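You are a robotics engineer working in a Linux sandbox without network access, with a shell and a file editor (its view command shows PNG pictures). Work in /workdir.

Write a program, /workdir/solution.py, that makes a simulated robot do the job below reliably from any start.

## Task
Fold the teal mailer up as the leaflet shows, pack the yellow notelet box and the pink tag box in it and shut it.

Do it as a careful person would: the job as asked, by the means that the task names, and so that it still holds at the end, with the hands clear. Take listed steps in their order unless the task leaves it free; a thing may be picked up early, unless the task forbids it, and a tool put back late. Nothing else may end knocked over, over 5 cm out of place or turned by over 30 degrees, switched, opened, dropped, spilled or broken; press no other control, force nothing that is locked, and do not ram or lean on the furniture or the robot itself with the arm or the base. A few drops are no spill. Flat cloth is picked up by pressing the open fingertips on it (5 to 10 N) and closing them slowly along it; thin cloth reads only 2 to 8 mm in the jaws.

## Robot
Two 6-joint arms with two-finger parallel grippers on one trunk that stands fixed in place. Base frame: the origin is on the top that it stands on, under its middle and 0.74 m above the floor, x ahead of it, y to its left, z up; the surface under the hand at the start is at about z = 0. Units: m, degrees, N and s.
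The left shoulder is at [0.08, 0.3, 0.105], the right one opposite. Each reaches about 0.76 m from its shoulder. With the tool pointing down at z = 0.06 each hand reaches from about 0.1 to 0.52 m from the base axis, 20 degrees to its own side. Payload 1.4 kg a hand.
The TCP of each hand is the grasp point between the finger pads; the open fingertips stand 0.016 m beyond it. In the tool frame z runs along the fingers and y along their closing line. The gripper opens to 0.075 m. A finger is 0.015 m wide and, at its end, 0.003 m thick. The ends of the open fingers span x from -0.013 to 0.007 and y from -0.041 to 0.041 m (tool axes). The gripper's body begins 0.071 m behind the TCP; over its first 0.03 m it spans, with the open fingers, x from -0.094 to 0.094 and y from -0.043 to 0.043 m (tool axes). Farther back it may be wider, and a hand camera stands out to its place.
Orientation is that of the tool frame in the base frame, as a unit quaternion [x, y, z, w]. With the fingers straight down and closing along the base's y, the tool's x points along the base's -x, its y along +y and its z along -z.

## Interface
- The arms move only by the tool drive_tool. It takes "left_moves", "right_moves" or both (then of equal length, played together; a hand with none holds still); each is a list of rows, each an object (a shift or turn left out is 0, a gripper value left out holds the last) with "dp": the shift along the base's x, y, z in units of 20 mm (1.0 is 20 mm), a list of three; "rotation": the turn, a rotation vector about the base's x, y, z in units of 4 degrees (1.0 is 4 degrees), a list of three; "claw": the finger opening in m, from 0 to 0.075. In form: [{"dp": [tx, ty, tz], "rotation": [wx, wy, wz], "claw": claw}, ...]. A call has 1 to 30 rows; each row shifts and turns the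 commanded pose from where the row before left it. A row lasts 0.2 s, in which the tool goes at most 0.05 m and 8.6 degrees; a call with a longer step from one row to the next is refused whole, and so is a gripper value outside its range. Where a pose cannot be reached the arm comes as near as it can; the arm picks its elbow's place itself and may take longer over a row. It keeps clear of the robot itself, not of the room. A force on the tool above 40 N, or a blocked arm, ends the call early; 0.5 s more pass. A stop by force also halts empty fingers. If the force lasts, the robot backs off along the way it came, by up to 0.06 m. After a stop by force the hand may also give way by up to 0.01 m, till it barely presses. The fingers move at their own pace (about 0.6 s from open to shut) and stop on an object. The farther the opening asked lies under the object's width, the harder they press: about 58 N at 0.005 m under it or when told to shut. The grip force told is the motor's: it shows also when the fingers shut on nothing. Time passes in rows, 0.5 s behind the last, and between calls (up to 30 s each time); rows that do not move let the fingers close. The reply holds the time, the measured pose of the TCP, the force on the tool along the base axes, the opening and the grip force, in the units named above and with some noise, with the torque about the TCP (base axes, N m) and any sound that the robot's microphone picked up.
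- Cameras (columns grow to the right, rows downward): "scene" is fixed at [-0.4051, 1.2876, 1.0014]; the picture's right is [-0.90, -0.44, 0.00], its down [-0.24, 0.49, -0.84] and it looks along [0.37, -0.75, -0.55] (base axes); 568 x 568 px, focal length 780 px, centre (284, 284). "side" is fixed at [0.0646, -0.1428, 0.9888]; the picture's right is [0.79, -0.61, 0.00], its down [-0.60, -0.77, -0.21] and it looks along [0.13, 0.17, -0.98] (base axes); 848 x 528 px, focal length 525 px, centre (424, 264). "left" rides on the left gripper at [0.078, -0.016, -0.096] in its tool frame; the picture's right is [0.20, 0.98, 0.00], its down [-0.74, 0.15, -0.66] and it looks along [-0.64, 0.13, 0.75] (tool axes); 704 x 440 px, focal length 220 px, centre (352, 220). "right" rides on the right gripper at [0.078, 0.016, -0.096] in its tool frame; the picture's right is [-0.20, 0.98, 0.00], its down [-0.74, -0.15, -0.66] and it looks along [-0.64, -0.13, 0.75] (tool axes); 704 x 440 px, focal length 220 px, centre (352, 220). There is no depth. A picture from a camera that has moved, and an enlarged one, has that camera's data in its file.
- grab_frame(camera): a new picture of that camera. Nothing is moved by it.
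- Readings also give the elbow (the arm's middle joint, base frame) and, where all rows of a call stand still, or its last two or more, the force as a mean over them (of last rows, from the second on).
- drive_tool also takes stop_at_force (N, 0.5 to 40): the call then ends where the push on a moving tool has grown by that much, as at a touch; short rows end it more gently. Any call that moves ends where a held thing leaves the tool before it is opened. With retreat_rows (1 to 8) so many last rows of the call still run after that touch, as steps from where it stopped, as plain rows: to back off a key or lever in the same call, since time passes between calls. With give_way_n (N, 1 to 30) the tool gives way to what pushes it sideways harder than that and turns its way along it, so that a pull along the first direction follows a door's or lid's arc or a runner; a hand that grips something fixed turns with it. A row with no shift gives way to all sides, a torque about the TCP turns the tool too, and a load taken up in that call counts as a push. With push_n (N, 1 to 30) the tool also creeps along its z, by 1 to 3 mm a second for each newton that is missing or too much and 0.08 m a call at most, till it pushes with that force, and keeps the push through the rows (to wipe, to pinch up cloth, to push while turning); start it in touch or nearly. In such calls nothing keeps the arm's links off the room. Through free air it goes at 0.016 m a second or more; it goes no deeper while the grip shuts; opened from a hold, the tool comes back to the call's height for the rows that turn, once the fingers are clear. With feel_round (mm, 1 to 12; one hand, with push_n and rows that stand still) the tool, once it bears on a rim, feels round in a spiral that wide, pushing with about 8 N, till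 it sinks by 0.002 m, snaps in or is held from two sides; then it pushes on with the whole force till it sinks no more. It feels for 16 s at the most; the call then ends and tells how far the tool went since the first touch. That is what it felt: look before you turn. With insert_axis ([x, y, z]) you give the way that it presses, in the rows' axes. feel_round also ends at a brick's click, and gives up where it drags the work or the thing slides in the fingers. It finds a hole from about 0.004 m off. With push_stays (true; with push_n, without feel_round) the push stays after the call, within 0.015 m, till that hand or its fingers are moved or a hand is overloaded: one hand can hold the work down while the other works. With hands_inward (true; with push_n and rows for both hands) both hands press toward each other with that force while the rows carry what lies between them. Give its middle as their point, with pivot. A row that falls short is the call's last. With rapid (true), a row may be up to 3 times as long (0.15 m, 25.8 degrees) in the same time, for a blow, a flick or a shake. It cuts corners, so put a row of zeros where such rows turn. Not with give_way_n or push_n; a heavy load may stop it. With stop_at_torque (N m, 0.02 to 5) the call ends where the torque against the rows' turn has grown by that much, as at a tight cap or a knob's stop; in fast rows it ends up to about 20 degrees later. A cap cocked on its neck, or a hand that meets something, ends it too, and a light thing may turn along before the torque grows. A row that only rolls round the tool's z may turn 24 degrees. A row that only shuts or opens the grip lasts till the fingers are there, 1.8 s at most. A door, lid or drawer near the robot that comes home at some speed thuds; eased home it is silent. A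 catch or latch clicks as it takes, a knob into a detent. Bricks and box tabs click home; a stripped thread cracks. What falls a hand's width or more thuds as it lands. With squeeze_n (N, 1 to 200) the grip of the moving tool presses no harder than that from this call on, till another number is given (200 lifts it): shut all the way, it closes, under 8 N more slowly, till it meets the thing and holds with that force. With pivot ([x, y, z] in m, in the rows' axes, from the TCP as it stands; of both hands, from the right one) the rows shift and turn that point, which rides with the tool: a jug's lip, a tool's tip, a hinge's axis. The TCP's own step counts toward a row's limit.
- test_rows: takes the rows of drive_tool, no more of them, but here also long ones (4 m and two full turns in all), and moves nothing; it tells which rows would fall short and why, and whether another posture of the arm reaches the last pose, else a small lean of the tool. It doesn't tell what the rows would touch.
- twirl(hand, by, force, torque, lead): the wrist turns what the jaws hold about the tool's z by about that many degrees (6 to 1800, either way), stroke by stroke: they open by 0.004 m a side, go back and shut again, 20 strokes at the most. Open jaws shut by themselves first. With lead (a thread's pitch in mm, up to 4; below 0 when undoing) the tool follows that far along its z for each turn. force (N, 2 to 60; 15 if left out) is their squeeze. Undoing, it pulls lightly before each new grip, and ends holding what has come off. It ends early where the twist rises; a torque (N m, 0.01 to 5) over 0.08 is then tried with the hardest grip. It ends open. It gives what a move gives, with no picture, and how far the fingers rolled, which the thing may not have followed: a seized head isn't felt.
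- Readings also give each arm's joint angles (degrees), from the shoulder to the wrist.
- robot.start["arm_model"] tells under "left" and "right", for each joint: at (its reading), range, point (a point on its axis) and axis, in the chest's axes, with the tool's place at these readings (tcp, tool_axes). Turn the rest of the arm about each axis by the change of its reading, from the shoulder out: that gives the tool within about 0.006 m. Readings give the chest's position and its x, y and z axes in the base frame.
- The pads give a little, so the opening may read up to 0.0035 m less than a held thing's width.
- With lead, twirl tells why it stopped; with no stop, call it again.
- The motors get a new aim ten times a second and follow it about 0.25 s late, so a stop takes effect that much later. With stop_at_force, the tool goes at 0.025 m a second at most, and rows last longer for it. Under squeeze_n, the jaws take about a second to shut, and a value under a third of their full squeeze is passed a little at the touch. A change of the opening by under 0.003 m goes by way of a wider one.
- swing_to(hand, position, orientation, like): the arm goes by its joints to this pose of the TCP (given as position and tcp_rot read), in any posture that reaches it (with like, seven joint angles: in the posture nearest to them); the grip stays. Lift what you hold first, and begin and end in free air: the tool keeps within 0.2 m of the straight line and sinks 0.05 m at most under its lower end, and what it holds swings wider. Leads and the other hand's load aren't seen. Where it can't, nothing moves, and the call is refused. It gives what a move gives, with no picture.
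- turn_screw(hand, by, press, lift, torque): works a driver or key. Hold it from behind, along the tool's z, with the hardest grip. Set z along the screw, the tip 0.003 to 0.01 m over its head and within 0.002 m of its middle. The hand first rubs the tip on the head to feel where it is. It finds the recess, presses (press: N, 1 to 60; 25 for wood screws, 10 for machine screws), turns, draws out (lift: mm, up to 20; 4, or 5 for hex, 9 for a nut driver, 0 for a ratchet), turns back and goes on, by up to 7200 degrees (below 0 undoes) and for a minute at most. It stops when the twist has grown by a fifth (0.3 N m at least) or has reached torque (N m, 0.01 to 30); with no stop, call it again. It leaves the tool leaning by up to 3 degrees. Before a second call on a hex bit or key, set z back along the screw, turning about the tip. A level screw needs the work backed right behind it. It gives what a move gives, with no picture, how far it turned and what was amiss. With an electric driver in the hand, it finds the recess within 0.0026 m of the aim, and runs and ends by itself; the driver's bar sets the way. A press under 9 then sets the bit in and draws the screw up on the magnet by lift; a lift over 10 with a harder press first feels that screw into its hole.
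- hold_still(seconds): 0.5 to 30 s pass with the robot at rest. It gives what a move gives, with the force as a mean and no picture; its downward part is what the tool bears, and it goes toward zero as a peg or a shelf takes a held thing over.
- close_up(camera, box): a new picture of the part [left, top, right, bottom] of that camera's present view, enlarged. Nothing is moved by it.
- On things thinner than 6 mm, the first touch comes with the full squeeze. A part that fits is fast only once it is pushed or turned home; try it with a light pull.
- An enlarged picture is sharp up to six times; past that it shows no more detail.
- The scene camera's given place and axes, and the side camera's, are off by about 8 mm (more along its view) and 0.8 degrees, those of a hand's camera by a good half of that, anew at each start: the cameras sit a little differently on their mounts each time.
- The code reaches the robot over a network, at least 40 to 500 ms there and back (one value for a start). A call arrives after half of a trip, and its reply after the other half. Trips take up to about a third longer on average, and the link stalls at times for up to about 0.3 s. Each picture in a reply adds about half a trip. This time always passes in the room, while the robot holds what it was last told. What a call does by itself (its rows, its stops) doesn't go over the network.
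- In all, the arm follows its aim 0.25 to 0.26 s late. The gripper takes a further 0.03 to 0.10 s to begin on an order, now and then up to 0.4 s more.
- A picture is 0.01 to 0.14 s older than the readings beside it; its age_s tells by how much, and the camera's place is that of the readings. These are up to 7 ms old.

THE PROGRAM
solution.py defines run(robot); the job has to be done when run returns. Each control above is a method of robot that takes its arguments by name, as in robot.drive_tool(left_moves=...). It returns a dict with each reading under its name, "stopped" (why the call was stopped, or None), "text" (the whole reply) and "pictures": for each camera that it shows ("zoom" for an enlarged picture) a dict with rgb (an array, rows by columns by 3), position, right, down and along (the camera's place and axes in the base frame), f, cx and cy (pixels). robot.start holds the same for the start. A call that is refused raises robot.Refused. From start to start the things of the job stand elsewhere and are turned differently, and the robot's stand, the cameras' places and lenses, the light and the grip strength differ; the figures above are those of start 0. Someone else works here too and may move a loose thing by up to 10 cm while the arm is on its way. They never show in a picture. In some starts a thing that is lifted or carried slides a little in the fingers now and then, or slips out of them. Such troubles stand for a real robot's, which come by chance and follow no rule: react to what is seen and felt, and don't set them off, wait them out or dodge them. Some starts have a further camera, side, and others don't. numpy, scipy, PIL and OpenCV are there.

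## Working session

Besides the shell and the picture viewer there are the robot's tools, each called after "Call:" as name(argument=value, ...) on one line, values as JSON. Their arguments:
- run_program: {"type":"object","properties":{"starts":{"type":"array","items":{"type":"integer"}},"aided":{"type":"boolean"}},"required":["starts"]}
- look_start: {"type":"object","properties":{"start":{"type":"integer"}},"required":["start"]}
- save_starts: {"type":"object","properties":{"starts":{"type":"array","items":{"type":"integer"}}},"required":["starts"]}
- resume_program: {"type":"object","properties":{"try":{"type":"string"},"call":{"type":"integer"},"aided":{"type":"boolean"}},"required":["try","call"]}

Start 0 reads:
clock: 0.0
left_position: [0.394, 0.2931, 0.1176]
left_tcp_rot: [-0.003, 1.0, -0.007, -0.011]
left_contact_force: [0.1, 1.2, 0.2]
left_torque: [-0.02, 0.01, 0.02]
left_grip_width: 0.0751
left_grasp_force: 0.1
left_joint angles: [0.6, 25.0, 0.0, 75.9, 80.4, 89.1, 0.9]
left_elbow: [0.1907, 0.2985, 0.3449]
right_position: [0.3977, -0.2936, 0.1215]
right_tcp_rot: [0.003, 1.0, 0.007, -0.01]
right_contact_force: [0.6, -0.4, -1.0]
right_torque: [0.0, 0.01, -0.03]
right_grip_width: 0.075
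right_grasp_force: 0.0
right_joint angles: [0.6, 25.8, 0.0, 73.7, 81.5, 89.2, 0.9]
right_elbow: [0.1932, -0.2996, 0.3409]
chest position: [-0.0, -0.0001, 0.1051]
chest axes: [[1.0, 0.0, 0.0], [0.0, 1.0, 0.0], [0.0, 0.0, 1.0]]
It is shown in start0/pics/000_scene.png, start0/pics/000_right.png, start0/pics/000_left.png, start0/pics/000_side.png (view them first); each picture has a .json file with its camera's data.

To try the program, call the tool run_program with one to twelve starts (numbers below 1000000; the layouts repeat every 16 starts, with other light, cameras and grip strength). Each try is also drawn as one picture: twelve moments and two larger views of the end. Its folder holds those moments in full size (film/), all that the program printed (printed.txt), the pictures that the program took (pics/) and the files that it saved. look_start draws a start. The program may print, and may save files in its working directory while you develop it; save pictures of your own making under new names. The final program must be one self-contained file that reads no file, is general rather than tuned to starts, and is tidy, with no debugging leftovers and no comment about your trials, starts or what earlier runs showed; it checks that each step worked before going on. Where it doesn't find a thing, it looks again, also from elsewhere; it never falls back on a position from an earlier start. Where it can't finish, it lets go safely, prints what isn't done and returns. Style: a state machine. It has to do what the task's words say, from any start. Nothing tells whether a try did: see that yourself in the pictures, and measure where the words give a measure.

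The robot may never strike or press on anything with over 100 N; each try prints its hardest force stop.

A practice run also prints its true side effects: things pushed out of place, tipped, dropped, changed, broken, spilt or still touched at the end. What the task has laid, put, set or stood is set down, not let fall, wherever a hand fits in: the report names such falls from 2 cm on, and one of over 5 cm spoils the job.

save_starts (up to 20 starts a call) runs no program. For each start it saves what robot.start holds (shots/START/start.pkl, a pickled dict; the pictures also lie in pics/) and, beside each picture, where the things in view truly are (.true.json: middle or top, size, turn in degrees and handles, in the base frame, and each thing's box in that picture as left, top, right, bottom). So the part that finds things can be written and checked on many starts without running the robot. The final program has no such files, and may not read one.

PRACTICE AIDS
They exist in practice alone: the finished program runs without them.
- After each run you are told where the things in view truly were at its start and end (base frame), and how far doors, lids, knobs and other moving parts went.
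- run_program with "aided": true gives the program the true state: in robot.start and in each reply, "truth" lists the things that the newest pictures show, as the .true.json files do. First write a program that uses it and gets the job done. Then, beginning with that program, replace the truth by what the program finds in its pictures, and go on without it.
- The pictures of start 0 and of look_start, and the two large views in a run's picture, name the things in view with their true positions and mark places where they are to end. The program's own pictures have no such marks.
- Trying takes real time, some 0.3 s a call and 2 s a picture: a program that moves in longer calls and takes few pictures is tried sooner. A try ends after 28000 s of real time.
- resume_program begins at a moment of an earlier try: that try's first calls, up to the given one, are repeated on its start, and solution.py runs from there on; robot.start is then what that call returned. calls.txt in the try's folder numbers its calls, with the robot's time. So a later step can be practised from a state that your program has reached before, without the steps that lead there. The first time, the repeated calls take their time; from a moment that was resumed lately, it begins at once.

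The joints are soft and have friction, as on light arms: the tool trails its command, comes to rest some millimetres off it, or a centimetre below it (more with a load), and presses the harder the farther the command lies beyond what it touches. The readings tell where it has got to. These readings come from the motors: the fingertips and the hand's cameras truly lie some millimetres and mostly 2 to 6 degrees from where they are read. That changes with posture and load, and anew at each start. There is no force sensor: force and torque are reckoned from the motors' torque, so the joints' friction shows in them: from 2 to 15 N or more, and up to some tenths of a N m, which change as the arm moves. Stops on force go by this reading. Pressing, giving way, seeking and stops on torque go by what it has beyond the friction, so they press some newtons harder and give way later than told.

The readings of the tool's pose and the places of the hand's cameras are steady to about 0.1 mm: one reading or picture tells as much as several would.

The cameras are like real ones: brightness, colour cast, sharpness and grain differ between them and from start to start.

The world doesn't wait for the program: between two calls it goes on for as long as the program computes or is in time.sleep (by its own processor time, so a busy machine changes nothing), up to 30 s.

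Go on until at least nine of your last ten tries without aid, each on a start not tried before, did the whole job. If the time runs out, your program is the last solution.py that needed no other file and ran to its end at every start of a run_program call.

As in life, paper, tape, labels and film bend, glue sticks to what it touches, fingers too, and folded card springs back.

```bash
cd /workdir; ls -laR . | head -60; for f in start0/pics/*.json; do echo $f; cat $f; echo; done
```

```text
.:
total 16
drwxr-xr-x  4 agent agent 4096 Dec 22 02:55 .
drwxr-xr-x 22 root  root  4096 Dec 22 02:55 ..
drwxr-xr-x  2 agent agent 4096 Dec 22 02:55 pics
drwxr-xr-x  3 agent agent 4096 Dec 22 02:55 start0

./pics:
total 8
drwxr-xr-x 2 agent agent 4096 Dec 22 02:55 .
drwxr-xr-x 4 agent agent 4096 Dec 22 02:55 ..

./start0:
total 12
drwxr-xr-x 3 agent agent 4096 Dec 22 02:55 .
drwxr-xr-x 4 agent agent 4096 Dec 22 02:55 ..
drwxr-xr-x 2 agent agent 4096 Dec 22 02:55 pics

./start0/pics:
total 1784
drwxr-xr-x 2 agent agent   4096 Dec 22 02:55 .
drwxr-xr-x 3 agent agent   4096 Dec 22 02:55 ..
-rw-r--r-- 1 agent agent    198 Jan  1  1970 000_left.json
-rw-r--r-- 1 agent agent 364174 Jan  1  1970 000_left.png
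-rw-r--r-- 1 agent agent    199 Jan  1  1970 000_right.json
-rw-r--r-- 1 agent agent 320218 Jan  1  1970 000_right.png
-rw-r--r-- 1 agent agent    199 Jan  1  1970 000_scene.json
-rw-r--r-- 1 agent agent 452461 Jan  1  1970 000_scene.png
-rw-r--r-- 1 agent agent    199 Jan  1  1970 000_side.json
-rw-r--r-- 1 agent agent 656113 Jan  1  1970 000_side.png
start0/pics/000_left.json
{"position": [0.3187, 0.2783, 0.2156], "right": [-0.2081, 0.9781, -0.0102], "down": [0.7521, 0.1667, 0.6375], "along": [0.6253, 0.125, -0.7703], "f": 220.0, "cx": 352.0, "cy": 220.0, "age_s": 0.051}
start0/pics/000_right.json
{"position": [0.3217, -0.278, 0.2191], "right": [0.2089, 0.9779, 0.0083], "down": [0.7502, -0.1656, 0.6401], "along": [0.6274, -0.1274, -0.7682], "f": 220.0, "cx": 352.0, "cy": 220.0, "age_s": 0.044}
start0/pics/000_scene.json
{"position": [-0.4051, 1.2876, 1.0014], "right": [-0.8976, -0.4407, 0.0], "down": [-0.2425, 0.4939, -0.8351], "along": [0.368, -0.7496, -0.5502], "f": 780.3, "cx": 284.0, "cy": 284.0, "age_s": 0.043}
start0/pics/000_side.json
{"position": [0.0646, -0.1428, 0.9888], "right": [0.7913, -0.6114, 0.0], "down": [-0.5971, -0.7728, -0.2149], "along": [0.1314, 0.1701, -0.9766], "f": 525.1, "cx": 424.0, "cy": 264.0, "age_s": 0.027}
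```

View /workdir/start0/pics/000_scene.png

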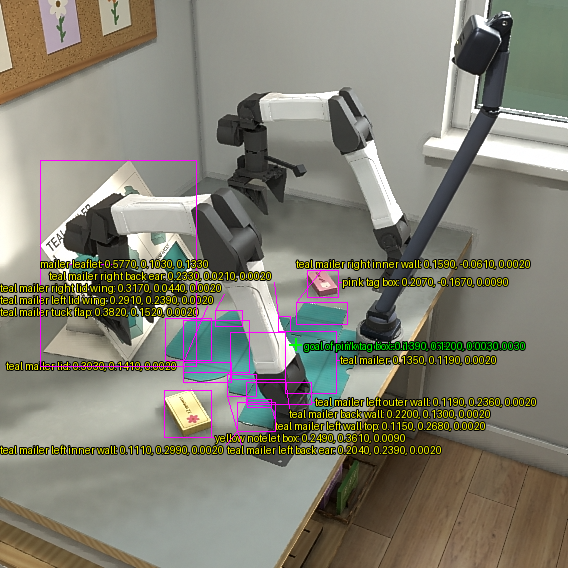

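View /workdir/start0/pics/000_side.png

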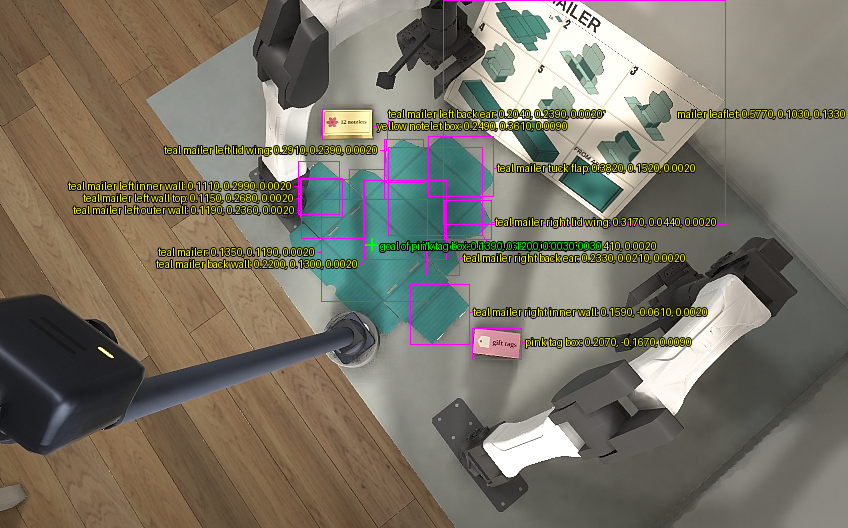

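View /workdir/start0/pics/000_left.png

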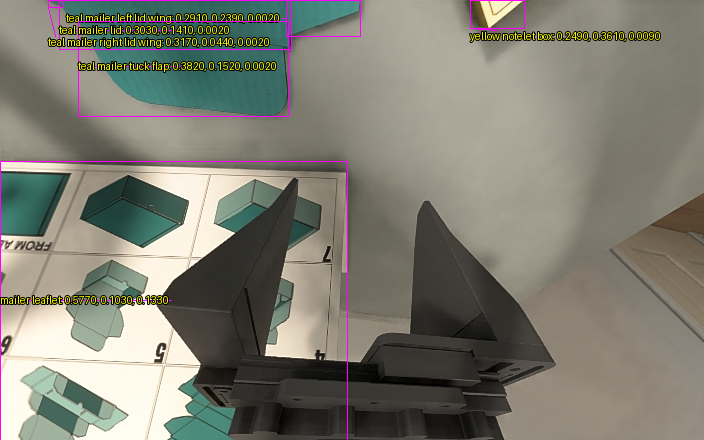

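View /workdir/start0/pics/000_right.png

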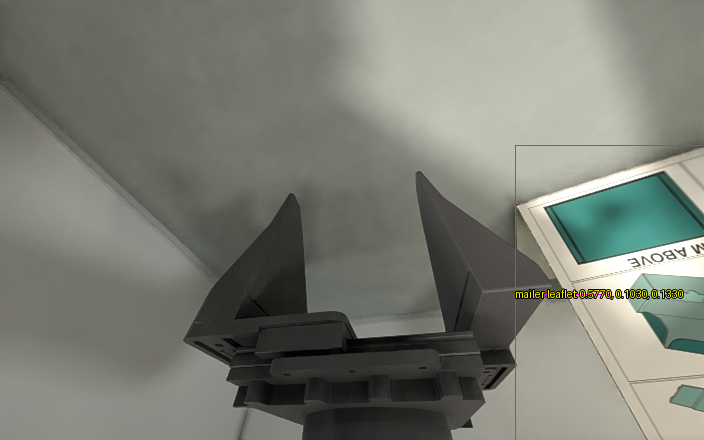

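Call:
save_starts(starts=[0,1,2,3,4,5,6,7,8,9,10,11,12,13,14,15])

```text
shots/0: start.pkl, pics/000_scene.true.json, pics/000_right.true.json, pics/000_left.true.json, pics/000_side.true.json
shots/1: start.pkl, pics/000_scene.true.json, pics/000_right.true.json, pics/000_left.true.json, pics/000_side.true.json
shots/2: start.pkl, pics/000_scene.true.json, pics/000_right.true.json, pics/000_left.true.json, pics/000_side.true.json
shots/3: start.pkl, pics/000_scene.true.json, pics/000_right.true.json, pics/000_left.true.json, pics/000_side.true.json
shots/4: start.pkl, pics/000_scene.true.json, pics/000_right.true.json, pics/000_left.true.json, pics/000_side.true.json
shots/5: start.pkl, pics/000_scene.true.json, pics/000_right.true.json, pics/000_left.true.json, pics/000_side.true.json
shots/6: start.pkl, pics/000_scene.true.json, pics/000_right.true.json, pics/000_left.true.json, pics/000_side.true.json
shots/7: start.pkl, pics/000_scene.true.json, pics/000_right.true.json, pics/000_left.true.json, pics/000_side.true.json
shots/8: start.pkl, pics/000_scene.true.json, pics/000_right.true.json, pics/000_left.true.json, pics/000_side.true.json
shots/9: start.pkl, pics/000_scene.true.json, pics/000_right.true.json, pics/000_left.true.json, pics/000_side.true.json
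shots/10: start.pkl, pics/000_scene.true.json, pics/000_right.true.json, pics/000_left.true.json, pics/000_side.true.json
shots/11: start.pkl, pics/000_scene.true.json, pics/000_right.true.json, pics/000_left.true.json, pics/000_side.true.json
shots/12: start.pkl, pics/000_scene.true.json, pics/000_right.true.json, pics/000_left.true.json, pics/000_side.true.json
shots/13: start.pkl, pics/000_scene.true.json, pics/000_right.true.json, pics/000_left.true.json, pics/000_side.true.json
shots/14: start.pkl, pics/000_scene.true.json, pics/000_right.true.json, pics/000_left.true.json, pics/000_side.true.json
shots/15: start.pkl, pics/000_scene.true.json, pics/000_right.true.json, pics/000_left.true.json, pics/000_side.true.json
```

```bash
cd /workdir; ls -R shots | head -40; nproc; free -g; python3 -c "import sys, numpy, scipy, cv2; print(sys.version, numpy.__version__, scipy.__version__, cv2.__version__)"; pip list 2>/dev/null
```

```text
shots:
0
1
10
11
12
13
14
15
2
3
4
5
6
7
8
9

shots/0:
pics
start.pkl

shots/0/pics:
000_left.json
000_left.png
000_left.true.json
000_right.json
000_right.png
000_right.true.json
000_scene.json
000_scene.png
000_scene.true.json
000_side.json
000_side.png
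000_side.true.json

shots/1:
pics
start.pkl

2
               total        used        free      shared  buff/cache   available
Mem:               3           0           3           0           0           3
Swap:              0           0           0
3.13.15 (main, Aug  5 2026, 12:25:43) [GCC 15.3.0] 2.3.5 1.16.1 4.12.0
```

```bash
cd /workdir; python3 -c "
import json
d=json.load(open('shots/0/pics/000_side.true.json'))
print(type(d))
for t in (d if isinstance(d,list) else d.items()): print(t)
"; python3 -c "
import pickle
s=pickle.load(open('shots/0/start.pkl','rb'))
for k,v in s.items():
    if k=='pictures':
        for c,p in v.items(): print(c,{a:(b if a!='rgb' else b.shape) for a,b in p.items()})
    else: print(k,':',v)
"; ls shots/*/pics/*side.png
```

```text
<class 'dict'>
('time_s', 0.0)
('things', [{'name': 'teal mailer', 'centre': [0.135, 0.119, 0.002], 'size': [0.176, 0.113, 0.003], 'yaw': -82.0, 'tilt': 0, 'foot_top_z': [0.0, 0.003], 'box': [321, 199, 427, 301]}, {'name': 'yellow notelet box', 'centre': [0.249, 0.361, 0.009], 'size': [0.1, 0.056, 0.017], 'yaw': -37.0, 'tilt': 0, 'foot_top_z': [0.0, 0.017], 'box': [322, 109, 373, 139]}, {'name': 'teal mailer inside', 'top': [0.139, 0.12, 0.003], 'size': [0.132, 0.086], 'yaw': -82.0}, {'name': 'pink tag box', 'centre': [0.207, -0.167, 0.009], 'size': [0.085, 0.046, 0.017], 'yaw': -45.0, 'tilt': 0, 'foot_top_z': [0.0, 0.017], 'box': [472, 328, 521, 359]}, {'name': 'teal mailer left lid wing', 'centre': [0.291, 0.239, 0.002], 'handles': [[0.3, 0.26, 0.002]], 'moves': 'turns', 'axis': [0.99, 0.13, 0.0], 'pivot': [0.291, 0.218, 0.002], 'now': 0.0, 'shut_open': [90.0, 0.0], 'box': [384, 139, 423, 182]}, {'name': 'teal mailer tuck flap', 'centre': [0.382, 0.152, 0.002], 'handles': [[0.4, 0.154, 0.002]], 'moves':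 'turns', 'axis': [0.13, -0.99, 0.0], 'pivot': [0.357, 0.149, 0.002], 'now': -0.0, 'shut_open': [90.0, 0.0], 'box': [428, 136, 493, 196]}, {'name': 'teal mailer lid', 'centre': [0.303, 0.141, 0.002], 'moves': 'turns', 'axis': [0.13, -0.99, 0.0], 'pivot': [0.248, 0.134, 0.002], 'now': -0.0, 'shut_open': [90.0, 0.0], 'box': [388, 147, 482, 235]}, {'name': 'teal mailer left back ear', 'centre': [0.204, 0.239, 0.002], 'handles': [[0.197, 0.258, 0.002]], 'moves': 'turns', 'axis': [0.99, 0.13, 0.0], 'pivot': [0.209, 0.215, 0.002], 'now': 0.0, 'shut_open': [90.0, 0.0], 'box': [349, 169, 384, 199]}, {'name': 'mailer leaflet', 'centre': [0.577, 0.103, 0.133], 'size': [0.42, 0.193, 0.265], 'yaw': -78.0, 'tilt': 0, 'foot_top_z': [0.0, 0.265], 'box': [443, 0, 725, 224]}, {'name': 'teal mailer back wall', 'centre': [0.22, 0.13, 0.002], 'moves': 'turns', 'axis': [0.13, -0.99, 0.0], 'pivot': [0.191, 0.127, 0.002], 'now': -0.0, 'shut_open': [90.0, 0.0], 'box': [364, 180, 446, 259]}, {'name': 'teal mailer right lid wing', 'centre': [0.317, 0.044, 0.002], 'handles': [[0.331, 0.026, 0.002]], 'moves': 'turns', 'axis': [-0.99, -0.13, 0.0], 'pivot': [0.311, 0.065, 0.002], 'now': 0.0, 'shut_open': [90.0, 0.0], 'box': [444, 200, 491, 239]}, {'name': 'teal mailer left wall top', 'centre': [0.115, 0.268, 0.002], 'moves': 'turns', 'axis': [0.99, 0.13, 0.0], 'pivot': [0.116, 0.264, 0.002], 'now': 0.0, 'shut_open': [90.0, 0.0], 'box': [300, 178, 342, 217]}, {'name': 'teal mailer left outer wall', 'centre': [0.119, 0.236, 0.002], 'moves': 'turns', 'axis': [0.99, 0.13, 0.0], 'pivot': [0.123, 0.207, 0.002], 'now': -0.0, 'shut_open': [90.0, 0.0], 'box': [301, 179, 363, 238]}, {'name': 'teal mailer left inner wall', 'centre': [0.111, 0.299, 0.002], 'handles': [[0.108, 0.32, 0.002]], 'moves': 'turns', 'axis':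 [0.99, 0.13, 0.0], 'pivot': [0.115, 0.271, 0.002], 'now': 0.0, 'shut_open': [90.0, 0.0], 'box': [298, 161, 339, 214]}, {'name': 'teal mailer right back ear', 'centre': [0.233, 0.021, 0.002], 'handles': [[0.231, 0.001, 0.002]], 'moves': 'turns', 'axis': [-0.99, -0.13, 0.0], 'pivot': [0.231, 0.046, 0.002], 'now': 0.0, 'shut_open': [90.0, 0.0], 'box': [426, 239, 459, 275]}, {'name': 'teal mailer right inner wall', 'centre': [0.159, -0.061, 0.002], 'handles': [[0.161, -0.081, 0.002]], 'moves': 'turns', 'axis': [-0.99, -0.13, 0.0], 'pivot': [0.155, -0.033, 0.002], 'now': 0.0, 'shut_open': [90.0, 0.0], 'box': [410, 284, 469, 344]}])
stopped : None
text : clock: 0.0
left_position: [0.394, 0.2931, 0.1176]
left_tcp_rot: [-0.003, 1.0, -0.007, -0.011]
left_contact_force: [0.1, 1.2, 0.2]
left_torque: [-0.02, 0.01, 0.02]
left_grip_width: 0.0751
left_grasp_force: 0.1
left_joint angles: [0.6, 25.0, 0.0, 75.9, 80.4, 89.1, 0.9]
left_elbow: [0.1907, 0.2985, 0.3449]
right_position: [0.3977, -0.2936, 0.1215]
right_tcp_rot: [0.003, 1.0, 0.007, -0.01]
right_contact_force: [0.6, -0.4, -1.0]
right_torque: [0.0, 0.01, -0.03]
right_grip_width: 0.075
right_grasp_force: 0.0
right_joint angles: [0.6, 25.8, 0.0, 73.7, 81.5, 89.2, 0.9]
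right_elbow: [0.1932, -0.2996, 0.3409]
chest position: [-0.0, -0.0001, 0.1051]
chest axes: [[1.0, 0.0, 0.0], [0.0, 1.0, 0.0], [0.0, 0.0, 1.0]]
clock : 0.0
left_position : [0.394, 0.2931, 0.1176]
left_tcp_rot : [-0.003, 1.0, -0.007, -0.011]
left_contact_force : [0.1, 1.2, 0.2]
left_torque : [-0.02, 0.01, 0.02]
left_grip_width : 0.0751
left_grasp_force : 0.1
left_joint angles : [0.6, 25.0, 0.0, 75.9, 80.4, 89.1, 0.9]
left_elbow : [0.1907, 0.2985, 0.3449]
right_position : [0.3977, -0.2936, 0.1215]
right_tcp_rot : [0.003, 1.0, 0.007, -0.01]
right_contact_force : [0.6, -0.4, -1.0]
right_torque : [0.0, 0.01, -0.03]
right_grip_width : 0.075
right_grasp_force : 0.0
right_joint angles : [0.6, 25.8, 0.0, 73.7, 81.5, 89.2, 0.9]
right_elbow : [0.1932, -0.2996, 0.3409]
chest position : [-0.0, -0.0001, 0.1051]
chest axes : [[1.0, 0.0, 0.0], [0.0, 1.0, 0.0], [0.0, 0.0, 1.0]]
scene {'position': array([-0.4051,  1.2876,  1.0014]), 'right': array([-0.8976, -0.4407,  0.    ]), 'down': array([-0.2425,  0.4939, -0.8351]), 'along': array([ 0.368 , -0.7496, -0.5502]), 'f': 780.3, 'cx': 284.0, 'cy': 284.0, 'age_s': 0.043, 'rgb': (568, 568, 3)}
right {'position': array([ 0.3217, -0.278 ,  0.2191]), 'right': array([0.2089, 0.9779, 0.0083]), 'down': array([ 0.7502, -0.1656,  0.6401]), 'along': array([ 0.6274, -0.1274, -0.7682]), 'f': 220.0, 'cx': 352.0, 'cy': 220.0, 'age_s': 0.044, 'rgb': (440, 704, 3)}
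left {'position': array([0.3187, 0.2783, 0.2156]), 'right': array([-0.2081,  0.9781, -0.0102]), 'down': array([0.7521, 0.1667, 0.6375]), 'along': array([ 0.6253,  0.125 , -0.7703]), 'f': 220.0, 'cx': 352.0, 'cy': 220.0, 'age_s': 0.051, 'rgb': (440, 704, 3)}
side {'position': array([ 0.0646, -0.1428,  0.9888]), 'right': array([ 0.7913, -0.6114,  0.    ]), 'down': array([-0.5971, -0.7728, -0.2149]), 'along': array([ 0.1314,  0.1701, -0.9766]), 'f': 525.1, 'cx': 424.0, 'cy': 264.0, 'age_s': 0.027, 'rgb': (528, 848, 3)}
arm_model : {'left': {'at': [0.64, 25.0, 0.0, 75.92, 80.37, 89.15, 0.93], 'range': [[-148.0, 173.0], [-88.0, 118.0], [0.0, 0.0], [2.0, 175.0], [-88.0, 88.0], [2.0, 178.0], [-118.0, 118.0]], 'point': [[0.06, 0.3, -0.0409], [0.08, 0.2998, 0.0], [0.08, 0.2998, 0.0], [0.1915, 0.2985, 0.2393], [0.4435, 0.2957, 0.2518], [0.4813, 0.2953, 0.177], [0.441, 0.2952, 0.1426]], 'axis': [[0.0, 0.0, -1.0], [0.0112, 0.9999, 0.0], [0.0, 0.0, 0.0], [0.0112, 0.9999, 0.0], [0.0112, 0.9999, 0.0], [0.9997, -0.0112, -0.0224], [0.0226, 0.0146, 0.9996]], 'slides': [False, False, False, False, False, False, False], 'tcp': [0.3941, 0.2931, 0.0126], 'tool_axes': [[-0.9997, -0.005, 0.0227], [-0.0053, 0.9999, -0.0145], [-0.0226, -0.0146, -0.9996]]}, 'right': {'at': [0.56, 25.83, 0.0, 73.75, 81.54, 89.23, 0.92], 'range': [[-148.0, 173.0], [-88.0, 118.0], [0.0, 0.0], [2.0, 175.0], [-88.0, 88.0], [2.0, 178.0], [-118.0, 118.0]], 'point': [[0.06, -0.3, -0.0409], [0.08, -0.2998, 0.0], [0.08, -0.2998, 0.0], [0.195, -0.2987, 0.2377], [0.4466, -0.2962, 0.2561], [0.4846, -0.2958, 0.1813], [0.4444, -0.2958, 0.1468]], 'axis': [[0.0, 0.0, 1.0], [-0.0098, 1.0, 0.0], [0.0, 0.0, 0.0], [-0.0098, 1.0, 0.0], [-0.0098, 1.0, 0.0], [-0.9998, -0.0098, 0.0195], [-0.0196, 0.0132, -0.9997]], 'slides': [False, False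, False, False, False, False, False], 'tcp': [0.3979, -0.2938, 0.0167], 'tool_axes': [[-0.9998, 0.0063, 0.0197], [0.0065, 0.9999, 0.0131], [-0.0196, 0.0132, -0.9997]]}}
shots/0/pics/000_side.png
shots/1/pics/000_side.png
shots/10/pics/000_side.png
shots/11/pics/000_side.png
shots/12/pics/000_side.png
shots/13/pics/000_side.png
shots/14/pics/000_side.png
shots/15/pics/000_side.png
shots/2/pics/000_side.png
shots/3/pics/000_side.png
shots/4/pics/000_side.png
shots/5/pics/000_side.png
shots/6/pics/000_side.png
shots/7/pics/000_side.png
shots/8/pics/000_side.png
shots/9/pics/000_side.png
```

View /workdir/shots/0/pics/000_side.png

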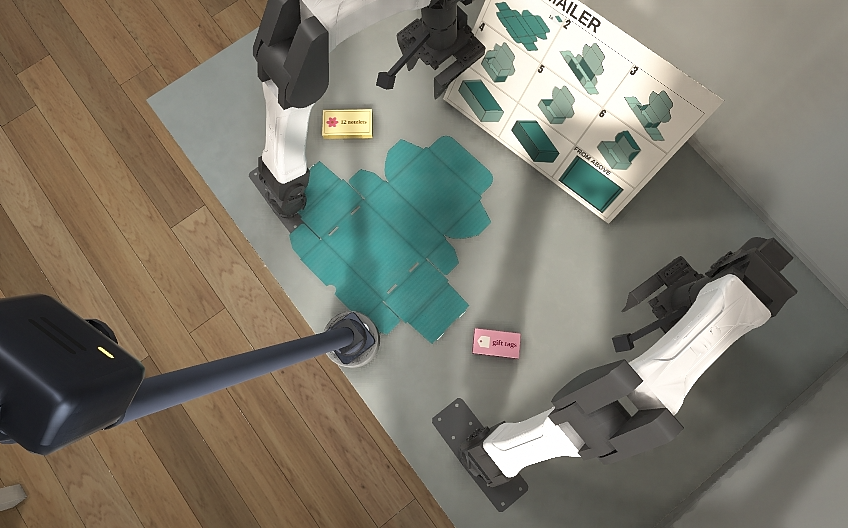

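```bash
cd /workdir; mkdir -p v; python3 -c "
from PIL import Image
for g in range(4):
    W=Image.new('RGB',(1696,1056))
    for k in range(4):
        im=Image.open(f'shots/{g*4+k}/pics/000_side.png').convert('RGB')
        W.paste(im,((k%2)*848,(k//2)*528))
    W.save(f'v/side{g}.png')
"
python3 -c "
import json,glob
for s in range(16):
    T={}
    for f in glob.glob(f'shots/{s}/pics/*.true.json'):
        for t in json.load(open(f))['things']: T[t['name']]=t
    c=json.load(open(f'shots/{s}/pics/000_side.json'))
    print(s,c['position'],c['along'],c['f'])
    for n,t in T.items():
        if 'size' in t: print('   ',n,t.get('centre',t.get('top')),t['size'],t['yaw'])
"
```

```text
0 [0.0646, -0.1428, 0.9888] [0.1314, 0.1701, -0.9766] 525.1
    teal mailer [0.135, 0.119, 0.002] [0.176, 0.113, 0.003] -82.0
    yellow notelet box [0.249, 0.361, 0.009] [0.1, 0.056, 0.017] -37.0
    teal mailer inside [0.139, 0.12, 0.003] [0.132, 0.086] -82.0
    pink tag box [0.207, -0.167, 0.009] [0.085, 0.046, 0.017] -45.0
    mailer leaflet [0.577, 0.103, 0.133] [0.42, 0.193, 0.265] -78.0
1 [0.3256, 0.8608, 0.3968] [-0.1808, -0.9128, -0.3661] 700.0
    teal mailer [0.165, 0.098, 0.002] [0.176, 0.113, 0.003] -58.0
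    yellow notelet box [0.267, 0.351, 0.009] [0.1, 0.056, 0.017] 154.0
    teal mailer inside [0.168, 0.1, 0.003] [0.132, 0.086] -58.0
    pink tag box [0.207, -0.182, 0.009] [0.085, 0.046, 0.017] -28.0
    mailer leaflet [0.549, 0.079, 0.133] [0.42, 0.193, 0.265] -92.0
2 [0.6545, 1.0142, 0.328] [-0.5332, -0.8258, -0.1839] 725.3
    teal mailer [0.175, 0.094, 0.002] [0.176, 0.113, 0.003] -117.0
    yellow notelet box [0.149, 0.425, 0.009] [0.1, 0.056, 0.017] -166.0
    teal mailer inside [0.179, 0.092, 0.003] [0.132, 0.086] -117.0
    pink tag box [0.243, -0.218, 0.009] [0.085, 0.046, 0.017] -69.0
3 [-0.5071, 0.4062, 0.4698] [0.7353, -0.5635, -0.3766] 725.3
    teal mailer [0.145, -0.08, 0.002] [0.176, 0.113, 0.003] -109.0
    yellow notelet box [0.193, 0.229, 0.009] [0.1, 0.056, 0.017] 116.0
    teal mailer inside [0.149, -0.081, 0.003] [0.132, 0.086] -109.0
    pink tag box [0.248, -0.449, 0.009] [0.085, 0.046, 0.017] 63.0
    mailer leaflet [0.546, -0.058, 0.133] [0.42, 0.193, 0.265] -79.0
    star ornament [0.113, -0.4, -0.19] [0.027, 0.025, 0.023] -90.0
    second type tray [0.205, -0.4, -0.202] [0.23, 0.26, 0.016] -90.0
4 [1.3093, -1.2577, 0.4233] [-0.6754, 0.7182, -0.1675] 725.3
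    teal mailer [0.16, -0.071, 0.002] [0.176, 0.113, 0.003] 89.0
    yellow notelet box [0.015, -0.45, 0.009] [0.1, 0.056, 0.017] 138.0
    teal mailer inside [0.156, -0.071, 0.003] [0.132, 0.086] 89.0
    pink tag box [0.126, 0.421, 0.009] [0.085, 0.046, 0.017] -177.0
    wood letter y [0.075, 0.32, -0.19] [0.024, 0.025, 0.023] 90.0
    star ornament [0.137, 0.25, -0.19] [0.027, 0.025, 0.023] 90.0
    wood letter h [0.137, -0.31, -0.19] [0.022, 0.025, 0.023] 90.0
    wood letter i [0.137, -0.24, -0.19] [0.012, 0.025, 0.023] 90.0
5 [-0.1901, -0.6416, 0.4971] [0.4727, 0.7717, -0.4255] 725.3
    teal mailer [0.251, 0.12, 0.002] [0.176, 0.113, 0.003] 88.0
    yellow notelet box [0.057, -0.12, 0.009] [0.1, 0.056, 0.017] -180.0
    teal mailer inside [0.247, 0.121, 0.003] [0.132, 0.086] 88.0
    pink tag box [0.144, 0.426, 0.009] [0.085, 0.046, 0.017] -110.0
6 [0.4551, 0.813, 0.4464] [-0.3094, -0.8437, -0.4387] 725.3
    teal mailer [0.148, 0.029, 0.002] [0.176, 0.113, 0.003] -102.0
    yellow notelet box [0.258, 0.342, 0.009] [0.1, 0.056, 0.017] -118.0
    teal mailer inside [0.152, 0.028, 0.003] [0.132, 0.086] -102.0
    pink tag box [0.237, -0.314, 0.009] [0.085, 0.046, 0.017] 84.0
    mailer leaflet [0.556, 0.011, 0.133] [0.42, 0.193, 0.265] -80.0
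7 [1.3057, -1.242, 0.6387] [-0.6995, 0.6441, -0.3096] 725.3
    teal mailer [0.21, -0.158, 0.002] [0.176, 0.113, 0.003] 51.0
    yellow notelet box [0.205, -0.48, 0.009] [0.1, 0.056, 0.017] -110.0
    teal mailer inside [0.207, -0.156, 0.003] [0.132, 0.086] 51.0
    pink tag box [0.006, 0.134, 0.009] [0.085, 0.046, 0.017] -24.0
8 [1.1435, -1.8845, 0.9505] [-0.4345, 0.8145, -0.3845] 725.3
    teal mailer [0.186, -0.114, 0.002] [0.176, 0.113, 0.003] 111.0
    yellow notelet box [0.171, -0.493, 0.009] [0.1, 0.056, 0.017] -5.0
    teal mailer inside [0.183, -0.115, 0.003] [0.132, 0.086] 111.0
    pink tag box [0.22, 0.227, 0.009] [0.085, 0.046, 0.017] 62.0
9 [0.567, -1.2937, 0.3647] [-0.291, 0.9317, -0.2173] 725.3
    teal mailer [0.328, -0.158, 0.002] [0.176, 0.113, 0.003] 92.0
    yellow notelet box [0.109, -0.465, 0.009] [0.1, 0.056, 0.017] -34.0
    teal mailer inside [0.324, -0.158, 0.003] [0.132, 0.086] 92.0
    pink tag box [0.274, 0.22, 0.009] [0.085, 0.046, 0.017] -17.0
10 [-0.3505, -0.9528, 0.3593] [0.7373, 0.6365, -0.2262] 725.3
    teal mailer [0.437, -0.261, 0.002] [0.176, 0.113, 0.003] 4.0
    yellow notelet box [0.225, -0.18, 0.009] [0.1, 0.056, 0.017] -131.0
    teal mailer inside [0.437, -0.257, 0.003] [0.132, 0.086] 4.0
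    pink tag box [0.779, -0.107, 0.009] [0.085, 0.046, 0.017] -55.0
    mailer leaflet [0.503, 0.178, 0.133] [0.42, 0.193, 0.265] 8.0
11 [-0.7572, 1.1504, 0.7543] [0.5606, -0.7424, -0.3668] 725.3
    teal mailer [0.135, -0.13, 0.002] [0.176, 0.113, 0.003] -110.0
    yellow notelet box [0.279, 0.164, 0.009] [0.1, 0.056, 0.017] 93.0
    teal mailer inside [0.138, -0.132, 0.003] [0.132, 0.086] -110.0
    pink tag box [0.175, -0.521, 0.009] [0.085, 0.046, 0.017] 30.0
    mailer leaflet [0.538, -0.169, 0.133] [0.42, 0.193, 0.265] -77.0
12 [0.521, 1.0534, 0.638] [-0.2713, -0.8563, -0.4395] 725.3
    teal mailer [0.152, -0.011, 0.002] [0.176, 0.113, 0.003] -121.0
    yellow notelet box [0.228, 0.32, 0.009] [0.1, 0.056, 0.017] -1.0
    teal mailer inside [0.155, -0.013, 0.003] [0.132, 0.086] -121.0
    pink tag box [0.298, -0.29, 0.009] [0.085, 0.046, 0.017] -112.0
    mailer leaflet [0.563, -0.043, 0.133] [0.42, 0.193, 0.265] -78.0
13 [1.2566, -0.4856, 0.4314] [-0.8634, 0.4499, -0.2283] 725.3
    teal mailer [0.186, 0.159, 0.002] [0.176, 0.113, 0.003] 88.0
    yellow notelet box [0.274, -0.077, 0.009] [0.1, 0.056, 0.017] 145.0
    teal mailer inside [0.182, 0.159, 0.003] [0.132, 0.086] 88.0
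    pink tag box [0.003, 0.496, 0.009] [0.085, 0.046, 0.017] 97.0
    star ornament [0.187, 0.38, -0.19] [0.027, 0.025, 0.023] 90.0
14 [-0.1783, -0.6346, 0.5698] [0.4199, 0.7561, -0.502] 698.6
    teal mailer [0.238, 0.17, 0.002] [0.176, 0.113, 0.003] 84.0
    yellow notelet box [0.013, -0.121, 0.009] [0.1, 0.056, 0.017] 91.0
    teal mailer inside [0.234, 0.17, 0.003] [0.132, 0.086] 84.0
    pink tag box [0.14, 0.435, 0.009] [0.085, 0.046, 0.017] 119.0
15 [0.9122, -1.4212, 0.5273] [-0.4191, 0.8729, -0.2499] 725.3
    teal mailer [0.217, 0.009, 0.002] [0.176, 0.113, 0.003] 87.0
    yellow notelet box [0.201, -0.343, 0.009] [0.1, 0.056, 0.017] 94.0
    teal mailer inside [0.213, 0.009, 0.003] [0.132, 0.086] 87.0
    pink tag box [0.238, 0.41, 0.009] [0.085, 0.046, 0.017] -61.0
    second type tray [0.195, 0.3, -0.202] [0.23, 0.26, 0.016] 90.0
```

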